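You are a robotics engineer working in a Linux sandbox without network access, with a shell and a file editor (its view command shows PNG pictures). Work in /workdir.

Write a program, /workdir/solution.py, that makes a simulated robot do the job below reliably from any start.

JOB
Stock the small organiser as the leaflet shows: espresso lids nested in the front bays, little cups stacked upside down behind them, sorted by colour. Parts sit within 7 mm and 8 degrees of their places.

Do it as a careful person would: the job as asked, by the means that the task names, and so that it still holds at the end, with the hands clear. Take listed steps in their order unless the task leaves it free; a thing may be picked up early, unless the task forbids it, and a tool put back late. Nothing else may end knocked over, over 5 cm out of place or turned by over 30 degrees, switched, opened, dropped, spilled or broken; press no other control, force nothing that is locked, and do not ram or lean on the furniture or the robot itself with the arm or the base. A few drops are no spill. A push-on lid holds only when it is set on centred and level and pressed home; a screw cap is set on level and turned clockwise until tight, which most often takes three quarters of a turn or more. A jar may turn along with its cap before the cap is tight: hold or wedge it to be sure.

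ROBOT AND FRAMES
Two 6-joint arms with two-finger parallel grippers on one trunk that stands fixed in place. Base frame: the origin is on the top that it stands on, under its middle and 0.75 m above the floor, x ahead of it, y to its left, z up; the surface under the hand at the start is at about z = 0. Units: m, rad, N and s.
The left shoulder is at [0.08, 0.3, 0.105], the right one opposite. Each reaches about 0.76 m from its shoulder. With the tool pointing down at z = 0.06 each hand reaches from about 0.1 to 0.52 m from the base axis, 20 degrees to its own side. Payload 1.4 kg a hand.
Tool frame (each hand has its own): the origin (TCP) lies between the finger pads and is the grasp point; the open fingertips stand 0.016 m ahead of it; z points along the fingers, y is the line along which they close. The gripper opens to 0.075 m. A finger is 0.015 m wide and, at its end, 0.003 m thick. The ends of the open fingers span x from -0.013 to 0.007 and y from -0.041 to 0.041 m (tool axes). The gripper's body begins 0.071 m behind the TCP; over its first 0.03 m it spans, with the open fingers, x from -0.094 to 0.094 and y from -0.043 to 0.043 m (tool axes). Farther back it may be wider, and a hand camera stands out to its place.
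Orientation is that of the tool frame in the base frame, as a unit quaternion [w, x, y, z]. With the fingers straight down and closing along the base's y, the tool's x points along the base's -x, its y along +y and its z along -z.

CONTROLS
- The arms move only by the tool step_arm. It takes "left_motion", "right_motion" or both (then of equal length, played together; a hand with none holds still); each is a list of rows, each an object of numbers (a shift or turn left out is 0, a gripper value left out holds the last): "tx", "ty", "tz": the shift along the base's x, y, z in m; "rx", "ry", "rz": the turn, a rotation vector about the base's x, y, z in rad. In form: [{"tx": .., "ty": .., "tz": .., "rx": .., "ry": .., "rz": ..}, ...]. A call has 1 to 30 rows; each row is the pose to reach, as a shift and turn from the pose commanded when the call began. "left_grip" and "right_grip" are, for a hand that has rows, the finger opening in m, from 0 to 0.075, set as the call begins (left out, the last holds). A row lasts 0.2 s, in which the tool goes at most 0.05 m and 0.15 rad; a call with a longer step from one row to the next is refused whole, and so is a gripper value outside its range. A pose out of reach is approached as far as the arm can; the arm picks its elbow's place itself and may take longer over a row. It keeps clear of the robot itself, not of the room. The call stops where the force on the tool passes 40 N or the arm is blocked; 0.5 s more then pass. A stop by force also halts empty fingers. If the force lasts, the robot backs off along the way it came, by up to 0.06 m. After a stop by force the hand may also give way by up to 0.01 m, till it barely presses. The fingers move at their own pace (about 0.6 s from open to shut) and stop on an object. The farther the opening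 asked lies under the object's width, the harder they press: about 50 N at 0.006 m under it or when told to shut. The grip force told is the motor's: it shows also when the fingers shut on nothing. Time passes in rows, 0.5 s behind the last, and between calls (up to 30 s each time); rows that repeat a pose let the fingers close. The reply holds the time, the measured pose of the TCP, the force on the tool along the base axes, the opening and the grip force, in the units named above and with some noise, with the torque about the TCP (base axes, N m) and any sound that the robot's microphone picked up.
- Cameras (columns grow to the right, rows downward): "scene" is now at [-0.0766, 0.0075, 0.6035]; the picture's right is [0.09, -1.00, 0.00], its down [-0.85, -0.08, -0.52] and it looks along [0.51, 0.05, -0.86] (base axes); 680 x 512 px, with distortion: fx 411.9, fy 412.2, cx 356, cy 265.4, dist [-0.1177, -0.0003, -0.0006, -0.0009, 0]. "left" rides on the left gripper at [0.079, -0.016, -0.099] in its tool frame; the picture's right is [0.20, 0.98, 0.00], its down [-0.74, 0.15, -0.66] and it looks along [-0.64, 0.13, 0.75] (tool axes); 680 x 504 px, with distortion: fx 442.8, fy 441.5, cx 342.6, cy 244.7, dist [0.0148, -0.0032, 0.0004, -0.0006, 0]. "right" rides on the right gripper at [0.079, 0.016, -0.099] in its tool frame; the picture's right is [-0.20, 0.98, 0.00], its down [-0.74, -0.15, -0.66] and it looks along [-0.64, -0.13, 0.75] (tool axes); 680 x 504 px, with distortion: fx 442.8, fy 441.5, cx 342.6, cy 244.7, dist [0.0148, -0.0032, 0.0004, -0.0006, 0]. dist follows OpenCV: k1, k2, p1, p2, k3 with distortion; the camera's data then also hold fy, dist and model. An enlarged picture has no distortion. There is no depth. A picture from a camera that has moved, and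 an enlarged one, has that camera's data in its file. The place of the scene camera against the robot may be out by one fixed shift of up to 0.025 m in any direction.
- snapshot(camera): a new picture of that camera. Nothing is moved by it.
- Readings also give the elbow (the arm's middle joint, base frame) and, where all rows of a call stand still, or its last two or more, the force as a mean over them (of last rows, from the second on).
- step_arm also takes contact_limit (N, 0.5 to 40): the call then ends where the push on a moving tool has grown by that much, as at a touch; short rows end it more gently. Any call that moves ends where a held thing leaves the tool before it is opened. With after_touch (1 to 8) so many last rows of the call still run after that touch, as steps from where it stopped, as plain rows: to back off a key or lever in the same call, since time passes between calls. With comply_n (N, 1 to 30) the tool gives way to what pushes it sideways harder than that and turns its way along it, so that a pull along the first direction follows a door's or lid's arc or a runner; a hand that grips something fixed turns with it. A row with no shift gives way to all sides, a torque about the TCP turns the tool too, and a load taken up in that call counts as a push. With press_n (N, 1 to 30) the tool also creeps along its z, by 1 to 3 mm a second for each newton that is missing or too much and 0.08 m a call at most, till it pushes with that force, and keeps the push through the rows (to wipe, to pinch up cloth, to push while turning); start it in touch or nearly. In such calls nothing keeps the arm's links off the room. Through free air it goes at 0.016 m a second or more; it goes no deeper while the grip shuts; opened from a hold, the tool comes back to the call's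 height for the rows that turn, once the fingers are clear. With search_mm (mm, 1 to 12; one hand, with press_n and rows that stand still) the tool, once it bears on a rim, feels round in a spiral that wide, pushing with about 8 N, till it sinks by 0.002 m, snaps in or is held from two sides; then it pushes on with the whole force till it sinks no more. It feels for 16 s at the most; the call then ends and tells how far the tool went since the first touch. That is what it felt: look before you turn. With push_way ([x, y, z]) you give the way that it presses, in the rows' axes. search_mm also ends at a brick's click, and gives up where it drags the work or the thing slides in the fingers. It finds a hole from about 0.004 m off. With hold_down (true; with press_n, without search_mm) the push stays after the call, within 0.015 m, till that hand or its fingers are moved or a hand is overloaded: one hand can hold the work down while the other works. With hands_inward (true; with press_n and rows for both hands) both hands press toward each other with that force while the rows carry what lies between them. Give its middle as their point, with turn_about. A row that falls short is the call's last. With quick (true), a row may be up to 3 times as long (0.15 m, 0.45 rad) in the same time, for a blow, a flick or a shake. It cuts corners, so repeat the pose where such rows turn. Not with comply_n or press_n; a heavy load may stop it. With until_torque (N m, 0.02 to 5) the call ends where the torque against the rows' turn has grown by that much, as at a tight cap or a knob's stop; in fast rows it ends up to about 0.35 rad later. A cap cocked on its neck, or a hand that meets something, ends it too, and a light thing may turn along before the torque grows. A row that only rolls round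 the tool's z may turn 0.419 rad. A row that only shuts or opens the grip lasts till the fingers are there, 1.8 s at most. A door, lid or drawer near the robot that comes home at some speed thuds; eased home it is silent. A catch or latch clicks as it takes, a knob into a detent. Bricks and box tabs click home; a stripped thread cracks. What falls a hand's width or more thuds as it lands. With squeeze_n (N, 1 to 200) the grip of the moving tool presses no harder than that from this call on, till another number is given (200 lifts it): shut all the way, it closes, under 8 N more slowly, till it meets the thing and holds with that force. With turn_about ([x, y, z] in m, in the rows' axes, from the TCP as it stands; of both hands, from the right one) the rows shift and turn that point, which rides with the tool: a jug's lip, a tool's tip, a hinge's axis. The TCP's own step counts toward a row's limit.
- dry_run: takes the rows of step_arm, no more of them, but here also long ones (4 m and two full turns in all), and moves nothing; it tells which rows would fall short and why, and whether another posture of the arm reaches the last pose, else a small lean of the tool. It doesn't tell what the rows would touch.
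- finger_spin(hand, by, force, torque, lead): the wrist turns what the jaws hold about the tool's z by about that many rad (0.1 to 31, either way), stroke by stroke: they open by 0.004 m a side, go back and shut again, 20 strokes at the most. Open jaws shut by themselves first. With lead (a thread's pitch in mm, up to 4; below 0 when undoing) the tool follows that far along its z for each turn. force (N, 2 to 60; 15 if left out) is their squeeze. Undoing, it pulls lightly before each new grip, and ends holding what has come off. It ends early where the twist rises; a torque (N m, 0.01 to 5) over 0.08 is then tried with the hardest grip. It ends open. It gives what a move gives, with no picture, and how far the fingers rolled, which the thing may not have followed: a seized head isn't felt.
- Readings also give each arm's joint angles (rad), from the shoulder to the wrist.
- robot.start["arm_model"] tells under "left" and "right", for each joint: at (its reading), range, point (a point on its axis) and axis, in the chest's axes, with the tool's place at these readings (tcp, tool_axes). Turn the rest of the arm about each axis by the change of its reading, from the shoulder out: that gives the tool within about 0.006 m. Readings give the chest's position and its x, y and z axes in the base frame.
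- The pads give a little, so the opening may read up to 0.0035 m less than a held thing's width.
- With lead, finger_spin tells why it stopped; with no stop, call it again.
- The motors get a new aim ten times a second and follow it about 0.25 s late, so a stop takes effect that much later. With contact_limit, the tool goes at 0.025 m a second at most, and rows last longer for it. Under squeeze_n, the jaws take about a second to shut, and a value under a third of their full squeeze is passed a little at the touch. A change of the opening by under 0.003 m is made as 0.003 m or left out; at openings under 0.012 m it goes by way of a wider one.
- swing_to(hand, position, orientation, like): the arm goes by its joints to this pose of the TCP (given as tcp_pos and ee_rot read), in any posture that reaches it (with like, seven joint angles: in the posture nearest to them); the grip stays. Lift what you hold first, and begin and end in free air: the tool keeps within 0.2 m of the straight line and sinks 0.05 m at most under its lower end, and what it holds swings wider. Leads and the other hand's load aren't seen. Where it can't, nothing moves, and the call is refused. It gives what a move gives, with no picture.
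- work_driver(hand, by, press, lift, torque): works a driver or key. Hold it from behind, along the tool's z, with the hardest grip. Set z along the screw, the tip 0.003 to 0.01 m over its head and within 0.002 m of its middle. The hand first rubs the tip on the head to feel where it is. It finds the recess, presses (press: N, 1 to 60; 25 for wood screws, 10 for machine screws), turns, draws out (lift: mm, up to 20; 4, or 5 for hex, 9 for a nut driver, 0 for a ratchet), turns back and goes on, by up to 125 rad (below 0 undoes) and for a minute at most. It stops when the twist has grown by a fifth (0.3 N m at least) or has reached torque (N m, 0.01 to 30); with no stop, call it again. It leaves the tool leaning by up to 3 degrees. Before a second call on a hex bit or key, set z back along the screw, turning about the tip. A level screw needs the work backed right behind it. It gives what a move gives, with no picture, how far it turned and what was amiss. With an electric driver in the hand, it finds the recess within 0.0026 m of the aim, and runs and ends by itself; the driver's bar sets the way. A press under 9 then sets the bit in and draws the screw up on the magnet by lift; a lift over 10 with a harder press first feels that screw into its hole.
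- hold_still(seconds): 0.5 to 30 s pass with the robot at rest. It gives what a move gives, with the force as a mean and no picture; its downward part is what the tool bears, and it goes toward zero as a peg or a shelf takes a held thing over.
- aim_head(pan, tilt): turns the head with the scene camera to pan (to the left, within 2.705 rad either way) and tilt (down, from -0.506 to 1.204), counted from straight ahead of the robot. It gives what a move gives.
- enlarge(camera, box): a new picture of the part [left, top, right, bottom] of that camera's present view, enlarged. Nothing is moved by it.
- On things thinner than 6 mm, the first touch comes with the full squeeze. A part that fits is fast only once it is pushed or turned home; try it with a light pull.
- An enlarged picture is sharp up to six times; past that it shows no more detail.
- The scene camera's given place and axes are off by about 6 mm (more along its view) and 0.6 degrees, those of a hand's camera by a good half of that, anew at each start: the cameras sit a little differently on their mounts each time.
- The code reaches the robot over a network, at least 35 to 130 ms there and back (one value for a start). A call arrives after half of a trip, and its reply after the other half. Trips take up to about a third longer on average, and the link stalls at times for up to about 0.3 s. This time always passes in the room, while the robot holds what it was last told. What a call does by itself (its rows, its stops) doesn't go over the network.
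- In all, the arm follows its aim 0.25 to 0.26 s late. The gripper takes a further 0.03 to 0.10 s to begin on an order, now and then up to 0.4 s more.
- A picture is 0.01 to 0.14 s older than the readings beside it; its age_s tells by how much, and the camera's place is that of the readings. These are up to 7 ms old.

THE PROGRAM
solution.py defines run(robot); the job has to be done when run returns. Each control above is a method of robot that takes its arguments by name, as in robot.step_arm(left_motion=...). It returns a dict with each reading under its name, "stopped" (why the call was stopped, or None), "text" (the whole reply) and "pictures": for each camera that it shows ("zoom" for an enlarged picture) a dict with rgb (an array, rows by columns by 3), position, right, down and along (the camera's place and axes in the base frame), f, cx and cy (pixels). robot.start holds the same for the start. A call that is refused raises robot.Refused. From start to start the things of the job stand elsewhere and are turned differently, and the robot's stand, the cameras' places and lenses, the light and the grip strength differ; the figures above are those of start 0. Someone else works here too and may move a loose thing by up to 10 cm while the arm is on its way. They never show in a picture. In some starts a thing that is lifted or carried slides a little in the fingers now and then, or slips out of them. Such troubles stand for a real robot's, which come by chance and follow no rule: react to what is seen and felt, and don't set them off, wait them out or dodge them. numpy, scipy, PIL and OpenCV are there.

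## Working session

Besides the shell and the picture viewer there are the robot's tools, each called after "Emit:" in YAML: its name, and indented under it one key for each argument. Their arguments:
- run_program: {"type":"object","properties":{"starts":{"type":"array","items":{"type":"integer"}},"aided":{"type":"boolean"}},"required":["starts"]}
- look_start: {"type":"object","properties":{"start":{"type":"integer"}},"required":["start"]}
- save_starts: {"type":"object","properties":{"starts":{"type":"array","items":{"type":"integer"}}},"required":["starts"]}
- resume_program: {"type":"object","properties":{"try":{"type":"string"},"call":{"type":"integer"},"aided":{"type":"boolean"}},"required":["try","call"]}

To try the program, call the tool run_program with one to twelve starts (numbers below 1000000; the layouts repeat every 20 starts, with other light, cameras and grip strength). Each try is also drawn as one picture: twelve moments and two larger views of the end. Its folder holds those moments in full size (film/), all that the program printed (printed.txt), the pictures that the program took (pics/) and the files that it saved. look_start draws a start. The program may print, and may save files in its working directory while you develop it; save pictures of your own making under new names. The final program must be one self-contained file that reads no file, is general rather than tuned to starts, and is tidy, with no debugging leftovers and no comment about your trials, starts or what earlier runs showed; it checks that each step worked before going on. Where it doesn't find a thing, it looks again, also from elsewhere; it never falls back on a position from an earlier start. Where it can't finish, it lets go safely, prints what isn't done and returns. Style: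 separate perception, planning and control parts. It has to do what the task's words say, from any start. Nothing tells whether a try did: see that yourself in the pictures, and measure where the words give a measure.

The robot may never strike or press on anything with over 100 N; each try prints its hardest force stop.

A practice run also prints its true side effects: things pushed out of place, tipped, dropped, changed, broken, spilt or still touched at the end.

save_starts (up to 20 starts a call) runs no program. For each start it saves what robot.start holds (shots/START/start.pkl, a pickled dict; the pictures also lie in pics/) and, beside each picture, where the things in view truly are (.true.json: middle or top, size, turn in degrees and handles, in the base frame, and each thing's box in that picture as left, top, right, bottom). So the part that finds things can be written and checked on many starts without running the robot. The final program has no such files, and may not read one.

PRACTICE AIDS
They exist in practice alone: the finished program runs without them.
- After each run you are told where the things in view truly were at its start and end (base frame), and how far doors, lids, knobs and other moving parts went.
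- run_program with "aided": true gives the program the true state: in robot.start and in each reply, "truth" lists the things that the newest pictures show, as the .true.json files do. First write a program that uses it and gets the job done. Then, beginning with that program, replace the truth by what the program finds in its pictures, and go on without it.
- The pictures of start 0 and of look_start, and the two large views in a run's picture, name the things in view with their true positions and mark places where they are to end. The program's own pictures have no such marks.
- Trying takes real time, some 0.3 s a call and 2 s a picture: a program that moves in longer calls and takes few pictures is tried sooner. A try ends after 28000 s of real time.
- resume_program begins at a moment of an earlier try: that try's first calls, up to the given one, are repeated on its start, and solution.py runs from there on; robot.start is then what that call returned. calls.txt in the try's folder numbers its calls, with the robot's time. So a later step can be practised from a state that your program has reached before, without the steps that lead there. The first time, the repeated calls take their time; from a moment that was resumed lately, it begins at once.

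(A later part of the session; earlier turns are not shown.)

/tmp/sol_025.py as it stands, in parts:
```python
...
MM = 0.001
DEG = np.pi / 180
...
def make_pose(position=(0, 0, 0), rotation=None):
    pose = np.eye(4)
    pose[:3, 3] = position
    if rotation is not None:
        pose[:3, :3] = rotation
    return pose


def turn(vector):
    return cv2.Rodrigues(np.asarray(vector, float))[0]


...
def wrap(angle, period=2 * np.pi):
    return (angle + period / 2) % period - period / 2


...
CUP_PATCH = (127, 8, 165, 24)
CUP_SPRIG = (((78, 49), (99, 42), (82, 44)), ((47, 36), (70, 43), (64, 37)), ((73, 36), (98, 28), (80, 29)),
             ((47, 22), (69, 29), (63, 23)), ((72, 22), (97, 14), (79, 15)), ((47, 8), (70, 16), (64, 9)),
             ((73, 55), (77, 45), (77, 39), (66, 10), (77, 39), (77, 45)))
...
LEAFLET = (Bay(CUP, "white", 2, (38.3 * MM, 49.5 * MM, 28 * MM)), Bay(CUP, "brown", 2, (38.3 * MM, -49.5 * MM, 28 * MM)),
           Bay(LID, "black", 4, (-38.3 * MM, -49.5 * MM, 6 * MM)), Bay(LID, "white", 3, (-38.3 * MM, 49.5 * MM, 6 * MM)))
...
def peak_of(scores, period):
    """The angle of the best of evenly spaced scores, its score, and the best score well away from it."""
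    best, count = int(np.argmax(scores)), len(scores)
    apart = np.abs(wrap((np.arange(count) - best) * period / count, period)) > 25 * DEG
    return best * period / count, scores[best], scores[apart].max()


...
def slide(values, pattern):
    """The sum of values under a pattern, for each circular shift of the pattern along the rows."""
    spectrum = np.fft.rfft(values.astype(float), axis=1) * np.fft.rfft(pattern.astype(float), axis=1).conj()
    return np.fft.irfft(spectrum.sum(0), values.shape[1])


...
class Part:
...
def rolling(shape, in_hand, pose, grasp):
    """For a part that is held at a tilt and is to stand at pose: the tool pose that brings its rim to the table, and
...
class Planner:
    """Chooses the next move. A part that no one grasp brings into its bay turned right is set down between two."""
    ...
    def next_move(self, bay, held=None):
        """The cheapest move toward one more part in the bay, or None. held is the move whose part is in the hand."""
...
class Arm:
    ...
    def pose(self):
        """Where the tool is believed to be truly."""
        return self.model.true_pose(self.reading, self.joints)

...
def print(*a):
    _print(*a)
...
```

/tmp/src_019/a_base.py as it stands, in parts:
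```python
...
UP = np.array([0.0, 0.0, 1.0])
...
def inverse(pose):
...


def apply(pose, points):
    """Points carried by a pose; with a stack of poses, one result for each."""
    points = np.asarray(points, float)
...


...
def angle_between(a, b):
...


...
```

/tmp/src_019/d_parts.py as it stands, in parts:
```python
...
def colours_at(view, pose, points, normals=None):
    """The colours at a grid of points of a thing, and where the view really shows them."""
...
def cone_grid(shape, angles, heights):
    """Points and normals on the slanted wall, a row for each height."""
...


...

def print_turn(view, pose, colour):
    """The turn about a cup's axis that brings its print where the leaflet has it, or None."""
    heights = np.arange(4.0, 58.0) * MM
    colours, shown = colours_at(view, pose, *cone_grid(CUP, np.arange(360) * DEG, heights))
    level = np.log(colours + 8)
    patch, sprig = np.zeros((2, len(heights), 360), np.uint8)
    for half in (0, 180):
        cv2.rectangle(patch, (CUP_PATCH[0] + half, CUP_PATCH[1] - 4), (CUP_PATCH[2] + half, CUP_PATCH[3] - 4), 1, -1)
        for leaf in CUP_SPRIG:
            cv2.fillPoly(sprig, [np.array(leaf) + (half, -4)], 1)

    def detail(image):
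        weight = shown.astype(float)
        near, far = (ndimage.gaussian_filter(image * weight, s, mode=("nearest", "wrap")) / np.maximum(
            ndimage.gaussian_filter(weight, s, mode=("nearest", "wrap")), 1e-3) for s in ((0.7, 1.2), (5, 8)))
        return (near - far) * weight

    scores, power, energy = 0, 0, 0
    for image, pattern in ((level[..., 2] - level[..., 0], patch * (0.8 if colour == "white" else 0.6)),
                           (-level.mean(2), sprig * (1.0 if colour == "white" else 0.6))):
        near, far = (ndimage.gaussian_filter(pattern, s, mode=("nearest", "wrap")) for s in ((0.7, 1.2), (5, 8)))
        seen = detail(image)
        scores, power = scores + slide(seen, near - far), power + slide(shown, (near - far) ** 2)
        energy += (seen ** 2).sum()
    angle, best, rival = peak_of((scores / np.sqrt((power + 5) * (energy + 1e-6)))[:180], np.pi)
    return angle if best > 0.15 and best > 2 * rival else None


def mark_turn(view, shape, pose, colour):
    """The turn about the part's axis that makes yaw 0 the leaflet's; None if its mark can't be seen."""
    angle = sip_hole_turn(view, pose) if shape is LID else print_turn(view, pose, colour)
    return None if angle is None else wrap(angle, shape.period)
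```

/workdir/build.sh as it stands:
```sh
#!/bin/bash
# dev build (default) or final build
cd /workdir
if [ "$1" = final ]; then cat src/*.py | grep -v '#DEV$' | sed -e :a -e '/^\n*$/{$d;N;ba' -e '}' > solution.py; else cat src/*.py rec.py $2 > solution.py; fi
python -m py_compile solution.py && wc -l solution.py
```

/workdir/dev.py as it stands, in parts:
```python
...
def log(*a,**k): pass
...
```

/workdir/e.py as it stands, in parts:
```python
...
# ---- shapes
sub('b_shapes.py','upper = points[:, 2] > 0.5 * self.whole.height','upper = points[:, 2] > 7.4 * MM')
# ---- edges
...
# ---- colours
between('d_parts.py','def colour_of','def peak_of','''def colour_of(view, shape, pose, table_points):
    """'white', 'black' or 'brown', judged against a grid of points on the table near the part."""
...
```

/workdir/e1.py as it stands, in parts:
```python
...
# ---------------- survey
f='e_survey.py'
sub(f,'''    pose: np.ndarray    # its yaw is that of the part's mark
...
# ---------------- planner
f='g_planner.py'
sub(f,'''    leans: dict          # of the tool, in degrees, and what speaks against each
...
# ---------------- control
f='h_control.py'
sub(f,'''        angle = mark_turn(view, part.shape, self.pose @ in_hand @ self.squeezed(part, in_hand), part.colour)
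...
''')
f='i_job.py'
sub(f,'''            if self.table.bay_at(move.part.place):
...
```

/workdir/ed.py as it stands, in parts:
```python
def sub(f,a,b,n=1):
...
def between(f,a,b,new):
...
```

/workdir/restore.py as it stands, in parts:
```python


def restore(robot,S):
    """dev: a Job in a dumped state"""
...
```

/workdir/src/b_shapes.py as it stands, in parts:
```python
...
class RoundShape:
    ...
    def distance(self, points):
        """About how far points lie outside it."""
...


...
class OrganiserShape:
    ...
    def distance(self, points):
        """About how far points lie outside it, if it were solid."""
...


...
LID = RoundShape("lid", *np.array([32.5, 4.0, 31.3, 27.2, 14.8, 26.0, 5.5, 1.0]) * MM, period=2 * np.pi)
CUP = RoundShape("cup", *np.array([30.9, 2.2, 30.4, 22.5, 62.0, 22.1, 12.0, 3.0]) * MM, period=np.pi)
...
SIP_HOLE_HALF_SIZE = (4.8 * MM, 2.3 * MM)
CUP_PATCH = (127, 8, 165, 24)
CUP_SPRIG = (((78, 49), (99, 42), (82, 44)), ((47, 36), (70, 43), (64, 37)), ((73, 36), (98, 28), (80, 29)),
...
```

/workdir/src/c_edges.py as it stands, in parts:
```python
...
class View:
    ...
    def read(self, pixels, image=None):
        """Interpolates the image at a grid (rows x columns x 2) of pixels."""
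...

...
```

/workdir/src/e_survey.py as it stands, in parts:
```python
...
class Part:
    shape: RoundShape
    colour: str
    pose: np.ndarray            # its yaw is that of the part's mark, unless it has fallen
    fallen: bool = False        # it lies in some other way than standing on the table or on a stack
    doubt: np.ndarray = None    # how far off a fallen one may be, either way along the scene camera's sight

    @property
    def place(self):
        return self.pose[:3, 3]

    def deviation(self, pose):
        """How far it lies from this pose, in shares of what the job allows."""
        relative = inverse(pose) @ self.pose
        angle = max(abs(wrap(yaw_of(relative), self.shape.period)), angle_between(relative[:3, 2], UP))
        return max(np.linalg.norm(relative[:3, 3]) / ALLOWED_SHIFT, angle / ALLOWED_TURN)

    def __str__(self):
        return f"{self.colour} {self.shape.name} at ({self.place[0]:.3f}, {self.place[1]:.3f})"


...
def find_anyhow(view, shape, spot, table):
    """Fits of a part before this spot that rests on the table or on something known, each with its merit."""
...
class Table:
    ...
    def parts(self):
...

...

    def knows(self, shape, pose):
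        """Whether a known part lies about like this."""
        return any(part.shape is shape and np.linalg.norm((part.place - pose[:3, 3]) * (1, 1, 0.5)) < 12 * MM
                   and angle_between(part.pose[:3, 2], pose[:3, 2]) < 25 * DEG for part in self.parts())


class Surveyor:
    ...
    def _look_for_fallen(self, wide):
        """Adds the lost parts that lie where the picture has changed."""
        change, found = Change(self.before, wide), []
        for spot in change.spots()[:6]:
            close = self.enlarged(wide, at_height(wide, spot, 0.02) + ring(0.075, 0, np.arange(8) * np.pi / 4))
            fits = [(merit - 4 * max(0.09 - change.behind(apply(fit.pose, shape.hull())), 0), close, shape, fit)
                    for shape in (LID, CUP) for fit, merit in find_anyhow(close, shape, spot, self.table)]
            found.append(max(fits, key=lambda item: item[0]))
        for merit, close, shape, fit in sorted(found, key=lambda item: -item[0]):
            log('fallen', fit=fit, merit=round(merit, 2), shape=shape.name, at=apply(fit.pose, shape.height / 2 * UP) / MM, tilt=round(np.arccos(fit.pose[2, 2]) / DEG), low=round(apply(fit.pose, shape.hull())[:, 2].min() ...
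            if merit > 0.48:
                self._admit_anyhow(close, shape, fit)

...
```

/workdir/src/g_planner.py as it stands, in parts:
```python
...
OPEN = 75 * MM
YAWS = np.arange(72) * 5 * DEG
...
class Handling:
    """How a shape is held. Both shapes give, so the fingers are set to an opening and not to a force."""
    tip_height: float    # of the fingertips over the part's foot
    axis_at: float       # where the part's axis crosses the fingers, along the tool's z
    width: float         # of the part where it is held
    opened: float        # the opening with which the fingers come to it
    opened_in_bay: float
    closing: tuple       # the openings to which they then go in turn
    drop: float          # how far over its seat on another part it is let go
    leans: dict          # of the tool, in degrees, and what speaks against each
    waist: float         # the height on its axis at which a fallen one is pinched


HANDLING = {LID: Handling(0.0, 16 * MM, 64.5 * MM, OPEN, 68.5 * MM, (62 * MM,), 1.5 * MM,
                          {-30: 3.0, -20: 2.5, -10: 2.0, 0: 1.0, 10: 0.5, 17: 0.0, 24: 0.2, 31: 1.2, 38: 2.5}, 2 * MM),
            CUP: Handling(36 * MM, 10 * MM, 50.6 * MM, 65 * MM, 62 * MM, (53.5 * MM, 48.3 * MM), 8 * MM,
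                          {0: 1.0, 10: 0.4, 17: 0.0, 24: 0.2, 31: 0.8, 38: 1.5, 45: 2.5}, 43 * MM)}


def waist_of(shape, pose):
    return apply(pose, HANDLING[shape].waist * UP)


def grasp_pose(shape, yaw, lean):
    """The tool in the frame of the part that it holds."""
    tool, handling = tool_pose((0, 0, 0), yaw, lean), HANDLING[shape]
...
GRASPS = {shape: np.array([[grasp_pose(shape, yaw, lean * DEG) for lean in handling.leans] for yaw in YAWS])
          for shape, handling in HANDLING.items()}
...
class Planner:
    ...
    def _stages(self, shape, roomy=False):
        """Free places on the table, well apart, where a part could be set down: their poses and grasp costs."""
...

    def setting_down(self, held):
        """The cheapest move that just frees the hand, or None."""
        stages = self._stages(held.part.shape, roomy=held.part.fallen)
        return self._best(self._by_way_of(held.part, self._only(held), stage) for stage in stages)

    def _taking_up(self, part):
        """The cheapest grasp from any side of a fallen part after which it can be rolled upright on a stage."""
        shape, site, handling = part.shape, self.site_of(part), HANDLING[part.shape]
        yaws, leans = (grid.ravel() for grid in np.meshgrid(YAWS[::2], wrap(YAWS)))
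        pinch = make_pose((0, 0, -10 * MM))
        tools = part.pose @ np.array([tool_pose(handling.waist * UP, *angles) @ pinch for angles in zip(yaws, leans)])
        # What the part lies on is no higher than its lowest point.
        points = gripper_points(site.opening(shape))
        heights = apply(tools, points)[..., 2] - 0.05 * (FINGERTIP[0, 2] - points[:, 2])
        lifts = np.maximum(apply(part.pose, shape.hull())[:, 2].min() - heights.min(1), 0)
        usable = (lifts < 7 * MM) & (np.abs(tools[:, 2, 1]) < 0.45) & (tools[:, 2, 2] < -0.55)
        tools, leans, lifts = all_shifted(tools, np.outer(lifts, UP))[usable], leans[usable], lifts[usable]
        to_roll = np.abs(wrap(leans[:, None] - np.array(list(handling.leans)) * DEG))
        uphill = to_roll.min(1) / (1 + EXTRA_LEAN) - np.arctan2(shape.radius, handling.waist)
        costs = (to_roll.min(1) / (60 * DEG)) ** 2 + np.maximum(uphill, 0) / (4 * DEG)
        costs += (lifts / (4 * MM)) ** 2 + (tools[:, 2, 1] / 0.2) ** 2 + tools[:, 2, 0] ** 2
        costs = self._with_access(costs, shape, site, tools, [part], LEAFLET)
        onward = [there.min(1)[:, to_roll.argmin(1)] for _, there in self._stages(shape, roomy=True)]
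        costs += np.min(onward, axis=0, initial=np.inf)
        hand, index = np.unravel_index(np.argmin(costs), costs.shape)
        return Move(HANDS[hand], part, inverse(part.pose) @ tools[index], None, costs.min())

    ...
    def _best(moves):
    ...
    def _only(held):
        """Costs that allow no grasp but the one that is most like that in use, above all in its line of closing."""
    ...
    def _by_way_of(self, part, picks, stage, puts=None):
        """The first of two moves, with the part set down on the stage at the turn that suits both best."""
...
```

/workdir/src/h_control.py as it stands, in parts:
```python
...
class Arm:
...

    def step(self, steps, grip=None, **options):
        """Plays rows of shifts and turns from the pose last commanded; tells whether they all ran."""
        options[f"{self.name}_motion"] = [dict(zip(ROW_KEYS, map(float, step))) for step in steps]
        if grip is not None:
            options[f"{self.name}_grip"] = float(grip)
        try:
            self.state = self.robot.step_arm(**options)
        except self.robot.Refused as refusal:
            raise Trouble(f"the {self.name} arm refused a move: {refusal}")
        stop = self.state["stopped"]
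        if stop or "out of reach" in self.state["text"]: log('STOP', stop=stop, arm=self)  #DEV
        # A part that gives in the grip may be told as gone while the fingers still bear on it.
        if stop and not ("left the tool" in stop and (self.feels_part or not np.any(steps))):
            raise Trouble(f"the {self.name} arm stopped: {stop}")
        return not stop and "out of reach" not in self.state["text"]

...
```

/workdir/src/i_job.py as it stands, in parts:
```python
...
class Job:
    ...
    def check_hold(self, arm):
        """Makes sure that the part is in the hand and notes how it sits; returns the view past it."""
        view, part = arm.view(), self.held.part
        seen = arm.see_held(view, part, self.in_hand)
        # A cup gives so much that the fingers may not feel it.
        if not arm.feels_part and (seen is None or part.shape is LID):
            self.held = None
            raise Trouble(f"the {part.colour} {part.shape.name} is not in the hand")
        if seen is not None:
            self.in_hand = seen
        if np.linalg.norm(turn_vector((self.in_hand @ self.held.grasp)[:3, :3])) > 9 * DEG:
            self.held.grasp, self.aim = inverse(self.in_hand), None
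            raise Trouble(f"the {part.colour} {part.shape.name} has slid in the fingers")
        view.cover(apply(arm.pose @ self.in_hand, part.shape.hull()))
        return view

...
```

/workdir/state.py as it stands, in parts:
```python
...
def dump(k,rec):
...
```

```bash
cd /workdir; export OMP_NUM_THREADS=1; (timeout 400 python dumpprint.py /tmp/sol_025.py 025_start66 350 >/dev/null 2>&1 &) ; cat > t62.py <<'E'
from dev import *
D=[e for f in sorted(glob.glob('/tmp/print_*.pkl')) for e in pickle.load(open(f,'rb'))]
def pt(colours,shown,colour,rises):
    heights = np.arange(4.0, 58.0) * MM
    level = np.log(colours.astype(float) + 8)
    patch, sprig = np.zeros((2, len(heights), 360), np.uint8)
    for half in (0, 180):
        cv2.rectangle(patch, (CUP_PATCH[0] + half, CUP_PATCH[1] - 4), (CUP_PATCH[2] + half, CUP_PATCH[3] - 4), 1, -1)
        for leaf in CUP_SPRIG:
            cv2.fillPoly(sprig, [np.array(leaf) + (half, -4)], 1)
    def detail(image):
        weight = shown.astype(float)
        near, far = (ndimage.gaussian_filter(image * weight, s, mode=("nearest", "wrap")) / np.maximum(
            ndimage.gaussian_filter(weight, s, mode=("nearest", "wrap")), 1e-3) for s in ((0.7, 1.2), (5, 8)))
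        return (near - far) * weight
    scores, power, energy = 0, 0, 0
    for image, pattern in ((level[..., 2] - level[..., 0], patch * (0.8 if colour == "white" else 0.6)),
                           (-level.mean(2), sprig * (1.0 if colour == "white" else 0.6))):
        near, far = (ndimage.gaussian_filter(pattern, s, mode=("nearest", "wrap")) for s in ((0.7, 1.2), (5, 8)))
        seen = detail(image); P=[np.roll(near-far,r,0) for r in rises]
        scores, power = scores + np.array([slide(seen,p) for p in P]), power + np.array([slide(shown, p ** 2) for p in P])
        energy += (seen ** 2).sum()
    S=(scores / np.sqrt((power + 5) * (energy + 1e-6)))[:,:180]; i=S.max(1).argmax()
    return (*peak_of(S[i], np.pi),rises[i])
import collections
st=collections.defaultdict(list)
for e in D:
    o=pt(e['col'],e['sh'],e['colour'],[0]); n=pt(e['col'],e['sh'],e['colour'],list(range(-5,6)))
    t=None
    if e['ctx'] in('measure_in_bay','_admit') and e['truth']: t=wrap((e['truth']['yaw']+90)*DEG-e['yaw'],np.pi)
    st[e['ctx'],e['colour']].append((wrap(o[0],np.pi)/DEG,o[1],o[2],wrap(n[0],np.pi)/DEG,n[1],n[2],n[3],np.nan if t is None else t/DEG))
for k,v in sorted(st.items()):
    v=np.array(v); oo=(v[:,1]>0.15)&(v[:,1]>2*v[:,2]); no=(v[:,4]>0.15)&(v[:,4]>2*v[:,5])
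    s='%-28s n %3d old ok %3d new ok %3d  best %.2f -> %.2f rise %.1f+-%.1f'%(k,len(v),oo.sum(),no.sum(),np.median(v[:,1]),np.median(v[:,4]),v[no,6].mean(),v[no,6].std())
    if np.isfinite(v[:,7]).any():
        a=wrap(v[oo,0]-v[oo,7],180); b=wrap(v[no,3]-v[no,7],180); s+=' err old %.1f+-%.1f max %.0f new %.1f+-%.1f max %.0f'%(a.mean(),a.std(),abs(a).max(),b.mean(),b.std(),abs(b).max())
    else:
        b=wrap(v[no&oo,3]-v[no&oo,0],180); s+=' new-old %.1f+-%.1f max %.0f'%(b.mean(),b.std(),abs(b).max())
    print(s)
pickle.dump(dict(st),open('/tmp/st.pkl','wb'))
E
python t62.py
```

```text
('_admit', 'brown')          n  17 old ok  17 new ok  17  best 0.55 -> 0.67 rise 1.0+-0.0 err old -0.4+-0.7 max 1 new 0.4+-0.7 max 1
('_admit', 'white')          n  37 old ok  37 new ok  37  best 0.73 -> 0.78 rise 1.1+-1.0 err old -0.9+-2.7 max 7 new -0.1+-0.8 max 1
('has_turned', 'brown')      n  16 old ok  16 new ok  16  best 0.53 -> 0.60 rise 0.5+-0.6 new-old 0.5+-0.5 max 1
('has_turned', 'white')      n  16 old ok  16 new ok  16  best 0.73 -> 0.79 rise 0.7+-0.5 new-old 0.7+-0.7 max 2
('measure_in_bay', 'brown')  n  23 old ok  14 new ok  23  best 0.16 -> 0.52 rise 2.8+-0.4 err old -2.9+-1.0 max 5 new -0.1+-0.6 max 2
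('measure_in_bay', 'white')  n  48 old ok  47 new ok  48  best 0.53 -> 0.74 rise 2.2+-0.4 err old -1.8+-1.5 max 6 new 0.4+-0.9 max 2
('see_held', 'brown')        n 350 old ok 308 new ok 340  best 0.55 -> 0.60 rise 0.6+-1.6 new-old 0.4+-1.7 max 26
('see_held', 'white')        n 445 old ok 392 new ok 433  best 0.66 -> 0.81 rise 0.5+-1.8 new-old 0.9+-4.1 max 31
('sight_part', 'brown')      n  34 old ok  34 new ok  34  best 0.52 -> 0.63 rise 1.1+-0.4 new-old 0.2+-0.9 max 3
('sight_part', 'white')      n  49 old ok  47 new ok  47  best 0.71 -> 0.79 rise 0.3+-1.0 new-old 0.1+-1.2 max 4
```

```bash
cd /workdir; export OMP_NUM_THREADS=1; python - <<'E'
from ed import *
between('d_parts.py','def print_turn','def mark_turn','''def fine_detail(image, shown):
    """What is left of an unrolled wall where it is shown, without its shading and its grain."""
    near, far = (ndimage.gaussian_filter(image * shown, s, mode=("nearest", "wrap")) / np.maximum(
        ndimage.gaussian_filter(1.0 * shown, s, mode=("nearest", "wrap")), 1e-3) for s in ((0.7, 1.2), (5, 8)))
    return (near - far) * shown


def print_turn(view, pose, colour):
    """The turn about a cup's axis that brings its print where the leaflet has it, or None.

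    The print is also looked for a little higher and lower, as its slanted leaves would make a turn of that.
    """
    lowest, rises = 4, range(-2, 5)
    colours, shown = colours_at(view, pose, *cone_grid(CUP, np.arange(360) * DEG, np.arange(lowest, 58) * MM))
    level = np.log(colours + 8)
    patch, sprig = np.zeros((2, *shown.shape), np.uint8)
    for half in (0, 180):
        for image, outlines in ((patch, [CUP_PATCH]), (sprig, CUP_SPRIG)):
            for outline in outlines:
                cv2.fillPoly(image, [np.array(outline) + (half, -lowest)], 1)
    scores, power, energy = 0, 0, 0
    for image, pattern in ((level[..., 2] - level[..., 0], patch * (0.8 if colour == "white" else 0.6)),
                           (-level.mean(2), sprig * (1.0 if colour == "white" else 0.6))):
        seen, wanted = fine_detail(image, shown), fine_detail(pattern, np.ones_like(shown))
        scores += np.array([slide(seen, np.roll(wanted, rise, 0)) for rise in rises])
        power += np.array([slide(shown, np.roll(wanted, rise, 0) ** 2) for rise in rises])
        energy += (seen ** 2).sum()
    scores = (scores / np.sqrt((power + 5) * (energy + 1e-6)))[:, :180]
    angle, best, rival = peak_of(scores[scores.max(1).argmax()], np.pi)
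    return angle if best > 0.2 and best > 2 * rival else None


''')
sub('b_shapes.py','CUP_PATCH = (127, 8, 165, 24)','CUP_PATCH = ((127, 8), (165, 8), (165, 24), (127, 24))')
E
cat > t63.py <<'E'
from dev import *
import dev,collections
D=[e for f in sorted(glob.glob('/tmp/print_*.pkl')) for e in pickle.load(open(f,'rb'))]
st=collections.defaultdict(list)
for e in D:
    dev.colours_at=lambda *a:(e['col'].astype(np.float32),e['sh']); n=print_turn(None,None,e['colour'])
    t=wrap((e['truth']['yaw']+90)*DEG-e['yaw'],np.pi) if e['ctx'] in('measure_in_bay','_admit') and e['truth'] else e['old']
    st[e['ctx'],e['colour']].append((e['old'] is not None,n is not None,np.nan if n is None or t is None else wrap(n-t,np.pi)/DEG))
for k,v in sorted(st.items()):
    v=np.array(v); print(k,len(v),v[:,:2].sum(0),'%.1f+-%.1f max %.0f'%(np.nanmean(v[:,2]),np.nanstd(v[:,2]),np.nanmax(abs(v[:,2]))),(abs(v[:,2])>5).sum())
E
sleep 100; ls /tmp/print_*; python t63.py
```

```text
/tmp/print_019_start49.pkl
/tmp/print_019_start53.pkl
/tmp/print_019_start54.pkl
/tmp/print_019_start55.pkl
/tmp/print_019_start57.pkl
/tmp/print_019_start58.pkl
/tmp/print_019_start59.pkl
/tmp/print_019_start60.pkl
/tmp/print_025_start66.pkl
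('_admit', 'brown') 19 [19. 19.] 0.4+-0.7 max 2 0
('_admit', 'white') 40 [39. 40.] 0.0+-0.8 max 1 0
('has_turned', 'brown') 17 [17. 17.] 0.5+-0.5 max 1 0
('has_turned', 'white') 21 [21. 21.] 0.6+-0.8 max 2 0
('measure_in_bay', 'brown') 24 [15. 24.] -0.0+-0.6 max 2 0
('measure_in_bay', 'white') 58 [57. 58.] 0.6+-1.1 max 4 0
('see_held', 'brown') 371 [327. 340.] 0.4+-1.6 max 25 3
('see_held', 'white') 599 [520. 542.] 0.6+-3.4 max 29 10
('sight_part', 'brown') 38 [38. 38.] 0.2+-0.9 max 3 0
('sight_part', 'white') 64 [58. 60.] -0.3+-2.3 max 11 2
```

```bash
cd /workdir; python - <<'E'
import re,glob,numpy as np
F=[]
for d in sorted(glob.glob('runs/01[5-9]_*')+glob.glob('runs/02*')):
    try: L=open(d+'/dev.txt').read()
    except: continue
    for m in re.finditer(r"(\d+) t\d+ (held\??) s(\S+) .* gap (6\d\.\d)/(\S+)",L):
        F.append((float(m.group(5)),float(m.group(4)),m.group(2),d[5:],m.group(1),m.group(3)))
F.sort(); print(len(F)); 
for f in F:
    if 0.15<f[0]<12: print(f)
print(np.percentile([f[0] for f in F if f[2]=='held'],[0,1,5,50,95]))
E
```

```text
981
(0.2, 62.4, 'held?', '025_start62', '621', '0.18')
(0.2, 69.9, 'held?', '018_start63', '646', '0.17')
(0.8, 65.3, 'held', '019_start60', '322', '0.81')
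(0.9, 62.3, 'held?', '025_start66', '559', '0.19')
(0.9, 62.3, 'held?', '025_start66', '560', '0.22')
(3.4, 62.4, 'held', '018_start68', '369', '0.59')
(3.4, 62.4, 'held', '018_start68', '371', '0.59')
(5.3, 62.4, 'held', '025_start69', '794', '0.62')
(5.3, 62.4, 'held', '025_start69', '795', '0.74')
(5.3, 62.7, 'held', '017_start51', '393', '0.55')
(5.3, 62.7, 'held', '017_start51', '396', '0.70')
(5.4, 62.4, 'held', '025_start69', '803', '0.82')
(5.6, 62.4, 'held', '025_start69', '806', '0.77')
(5.6, 62.7, 'held', '017_start51', '391', '0.55')
(6.4, 62.8, 'held', '019_start57', '410', '0.54')
(6.5, 62.8, 'held', '019_start57', '412', '0.65')
(6.8, 62.8, 'held', '019_start57', '408', '0.54')
(7.3, 63.2, 'held', '017_start45', '407', '0.73')
(7.5, 63.2, 'held', '017_start45', '411', '0.81')
(7.8, 63.2, 'held', '017_start45', '409', '0.83')
(9.6, 64.0, 'held', '019_start49', '270', '0.73')
(9.9, 64.0, 'held', '019_start49', '268', '0.83')
(10.1, 64.5, 'held', '022_start49', '173', '0.65')
(10.1, 64.5, 'held', '022_start49', '174', '0.65')
(10.3, 64.3, 'held', '022_start49', '181', '0.67')
(11.2, 64.0, 'held', '025_start62', '409', '0.85')
(11.4, 64.0, 'held', '017_start42', '252', '0.78')
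(11.6, 64.0, 'held', '017_start42', '363', '0.77')
(11.6, 64.0, 'held', '019_start49', '382', '0.78')
(11.7, 64.0, 'held', '019_start49', '380', '0.65')
(11.8, 64.0, 'held', '017_start42', '361', '0.68')
(11.9, 64.0, 'held', '017_start42', '254', '0.84')
[ 0.1    5.474 14.085 19.9   27.8  ]
```

```bash
cd /workdir; export OMP_NUM_THREADS=1; python - <<'E'
from ed import *
between('g_planner.py','    waist: float  ','def waist_of','''    waist: float         # the height on its axis at which a fallen one is pinched
    felt: tuple          # the least grip force with it in the hand, if it is also seen there and if it is not


HANDLING = {
    LID: Handling(tip_height=0.0, axis_at=16 * MM, width=64.5 * MM, opened=OPEN, opened_in_bay=68.5 * MM,
                  closing=(62 * MM,), drop=1.5 * MM, waist=2 * MM, felt=(0.35, 3.0),
                  leans={-30: 3.0, -20: 2.5, -10: 2.0, 0: 1.0, 10: 0.5, 17: 0.0, 24: 0.2, 31: 1.2, 38: 2.5}),
    CUP: Handling(tip_height=36 * MM, axis_at=10 * MM, width=50.6 * MM, opened=65 * MM, opened_in_bay=62 * MM,
                  closing=(53.5 * MM, 48.3 * MM), drop=8 * MM, waist=43 * MM, felt=(-np.inf, 0.35),
                  leans={0: 1.0, 10: 0.4, 17: 0.0, 24: 0.2, 31: 0.8, 38: 1.5, 45: 2.5}),
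}


''')
between('h_control.py','    @property\n    def feels_part','    def step(','''    @property
    def grip_force(self):
        return self.state[f"{self.name}_grip_force"]

''')
sub('h_control.py','(self.feels_part or not np.any(steps))','(self.grip_force > 0.35 or not np.any(steps))')
sub('i_job.py','''        # A cup gives so much that the fingers may not feel it.
        if not arm.feels_part and (seen is None or part.shape is LID):
''','''        if arm.grip_force <= HANDLING[part.shape].felt[seen is None]:
''')
# relocation
between('g_planner.py','    def setting_down(self, held):','    def _taking_up','''    def setting_down(self, held):
        """The cheapest move that just frees the hand, or None.

        A cup that can't be rolled upright from this grasp is laid down so as to suit the next one.
        """
        shape, only, onward = held.part.shape, self._only(held), None
        axis = (GRASPS[shape][np.isfinite(only).any(0)][0] @ inverse(held.grasp))[:3, 2]
        if shape is CUP and angle_between(axis, UP) > 75 * DEG:
            onward = np.full(only.shape, 10.0)
            onward[:, round(np.arctan2(axis[1], axis[0]) / YAWS[1]), 0] = 0
        stages = self._stages(shape, roomy=held.part.fallen)
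        return self._best(self._by_way_of(held.part, only, stage, onward) for stage in stages)

''')
sub('g_planner.py','''        costs += (lifts / (4 * MM)) ** 2 + (tools''','''        costs *= 1.0 if site.bay is None else 0.25    # from a bay, it is enough to get it out
        costs += (lifts / (4 * MM)) ** 2 + (tools''')
# hidden fits
sub('e_survey.py','''    def knows(self, shape, pose):''','''    def hides(self, point, eye):
        """Whether a known part stands between the eye and this point."""
        ray = point + np.outer(np.arange(0.015, 0.2, 0.005), (eye - point) / np.linalg.norm(eye - point))
        return any(part.shape.distance(apply(inverse(part.pose), ray)).min() < 0 for part in self.parts())

    def knows(self, shape, pose):''')
sub('e_survey.py','''for fit, merit in find_anyhow(close, shape, spot, self.table)]
            found.append(max(fits, key=lambda item: item[0]))
''','''for fit, merit in find_anyhow(close, shape, spot, self.table)
                    if not self.table.hides(apply(fit.pose, shape.height / 2 * UP), close.eye)]
            found += sorted(fits, key=lambda item: item[0])[-1:]
''')
E
python -c "import dev"; cat t56.py; cat mkresume.py
```

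```text
from dev import *
import time
C=pickle.load(open('fallen.all','rb'))
ims=[]; part=int(sys.argv[1])
for c in C[part::2]:
    t=Table(); t.organiser=c['org']; t.loose=[Part({'lid':LID,'cup':CUP}[n],'white',p) for n,p in c['things']]
    v=View(c['pic'],c['pose']); t0=time.time(); ch=Change(View(c['before'],c['before_pose']),View(c['now'],c['now_pose']))
    F=[(sh,find_anyhow(v,sh,c['spot'],t)) for sh in (LID,CUP)]
    for sh,f in F:
      if f.merit>0.45:
        mid=apply(f.pose,sh.height/2*UP); T=min((x for x in c['truth'] if x['name'] in('espresso lid','little paper cup')),key=lambda x:np.linalg.norm(x['centre']-mid),default=None)
        print(c['run'],c['k'],(c['spot'][:2]/MM).round(),sh.name,'%.2f ch %.3f'%(f.merit,ch.behind(apply(f.pose,sh.hull()))),(mid/MM).round(),'tilt %.0f low %.0f'%(np.arccos(f.pose[2,2])/DEG,apply(f.pose,sh.hull())[:,2].min()/MM),'known' if t.knows(sh,f.pose) else '','| true',T and (T['centre'],T['tilt']),'%.1fs'%(time.time()-t0),flush=True)
# mkresume.py state.pkl [rest] [extra.py] -> dev build that goes on from a dumped state
import sys,pickle,zlib,base64,os,numpy as np,cv2
S=pickle.load(open(sys.argv[1],'rb')); S.pop('reply'); st=S['start']=dict(S['start']); st.pop('truth',None)
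st['pictures']={h:dict(p,rgb=np.zeros((16,16,3),np.uint8)) for h,p in st['pictures'].items()}
S['wide']=dict(S['wide'],rgb=cv2.imencode('.jpg',np.asarray(S['wide']['rgb']),[cv2.IMWRITE_JPEG_QUALITY,97])[1].tobytes())
if 'rest' in sys.argv: S['away']=None
extra=''.join(open(a).read() for a in sys.argv[2:] if a.endswith('.py'))
open('/tmp/x_resume.py','w').write(open('restore.py').read()+'''
def _run(robot):
    import zlib,base64
    S=_pk.loads(zlib.decompress(base64.b64decode(%r)))
    S['wide']['rgb']=cv2.imdecode(np.frombuffer(S['wide']['rgb'],np.uint8),1)
    job=restore(robot,S); job.withdraw=lambda arm:None; job.go_to_rest(); job.run()
'''%base64.b64encode(zlib.compress(pickle.dumps(S))).decode()+extra)
os.system('./build.sh dev /tmp/x_resume.py')
```

```bash
cd /workdir; export OMP_NUM_THREADS=1; (timeout 560 python state.py /tmp/sol_025.py 025_start66 540 > /tmp/s66.txt 2>&1 &); time python state.py /tmp/sol_025.py 025_start64 148 | tail -2
cat > t64.py <<'E'
from dev import *
import dev,time
exec(open('restore.py').read())
class Rb:
    class Refused(Exception): pass
S=pickle.load(open(sys.argv[1],'rb')); r=Rb(); r.start=S['reply']; job=restore(r,S); t=job.table
def show(move):
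    G=move.part.pose@move.grasp; Q=(move.target or move.part).pose@move.grasp; yaw=lambda G: np.arctan2(-G[0,1],G[1,1])/DEG
    print('%s %s lean %.0f yaw %.0f -> %.0f %s cost %.1f'%(move.part,move.hand,np.arctan2(-move.grasp[2,0],-move.grasp[2,2])/DEG,yaw(G),yaw(Q),'UP world lean %.0f side %.0f'%(np.arctan2(-G[2,0],-G[2,2])/DEG,np.arcsin(G[2,1])/DEG) if move.target is None else move.target.pose[:2,3]/MM,move.cost))
if '64' in sys.argv[1]:
    ax=np.array([0.1378-0.144,-0.1421+0.112,0]); pose=make_pose((0.144,-0.112,0.0305),turn(np.arctan2(ax[1],ax[0])*UP)@turn((0,98*DEG,0))); part=Part(CUP,'white',pose,True,np.zeros(3))
else: part=Part(LID,'black',make_pose((0.225,-0.004,0.0208),turn((0,np.pi,0))),True,np.zeros(3))
for it in range(3):
    t.fallen=[part]; P=Planner(t,{h:a.model for h,a in job.arms.items()},[]); t0=time.time(); m=P.next_move(LEAFLET[0]); show(m); print('%.1fs'%(time.time()-t0))
    t.fallen=[]; P=Planner(t,{h:a.model for h,a in job.arms.items()},[]); d=P.setting_down(m); show(d)
    tool,sh=rolling(part.shape,inverse(m.grasp),d.target.pose,d.grasp); p=tool@inverse(m.grasp); tilt=np.arccos(p[2,2])/DEG; print('tilt',tilt,'drag',sh/MM)
    if sh.any() or tilt<35: break
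    h=np.arctan2(p[1,2],p[0,2]); part=Part(part.shape,part.colour,make_pose(p[:3,3]*(1,1,0)+(0.0305 if part.shape is CUP else 0.0148)*UP,turn(h*UP)@turn((0,(98 if part.shape is CUP else 180)*DEG,0))),True,np.zeros(3))
E
python t64.py runs/025_start64/state148.pkl
```

```text
dumped 148 145
end of log 149
white cup at (0.144, -0.112) right lean -95 yaw 81 -> 81 UP world lean 4 side 20 cost 21.6
3.8s
white cup at (0.144, -0.112) right lean -0 yaw 81 -> 95 [150.   0.] cost 5.3
tilt 84.82142858164602 drag [-0.  0. -0.]
white cup at (0.152, -0.028) right lean -45 yaw 96 -> 96 UP world lean 53 side 10 cost 5.1
3.5s
white cup at (0.152, -0.028) right lean -0 yaw 96 -> 75 [150.   0.] cost 4.1
tilt 40.178571435390005 drag [ 6.08 22.67 -0.  ]
real	3m21.524s
user	3m3.628s
sys	0m1.879s
```

```bash
cd /workdir; export OMP_NUM_THREADS=1; for i in $(seq 70); do [ -f runs/025_start66/state540.pkl ] && break; pgrep -f state.py >/dev/null || break; sleep 5; done; cat /tmp/s66.txt | tail -2; python t64.py runs/025_start66/state540.pkl
```

```text
dumped 540 535
end of log 541
black lid at (0.225, -0.004) left lean -135 yaw -40 -> -40 UP world lean 45 side 0 cost 19.1
6.7s
black lid at (0.225, -0.004) left lean -30 yaw -40 -> -0 [130. 100.] cost 9.0
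tilt 93.75000001164686 drag [29.74 -0.   -0.  ]
```

```bash
cd /workdir; ./build.sh dev; cp solution.py /tmp/sol_026.py; rm -f runs/01[0-8]_*/log.pkl
```

```text
2160 solution.py
```

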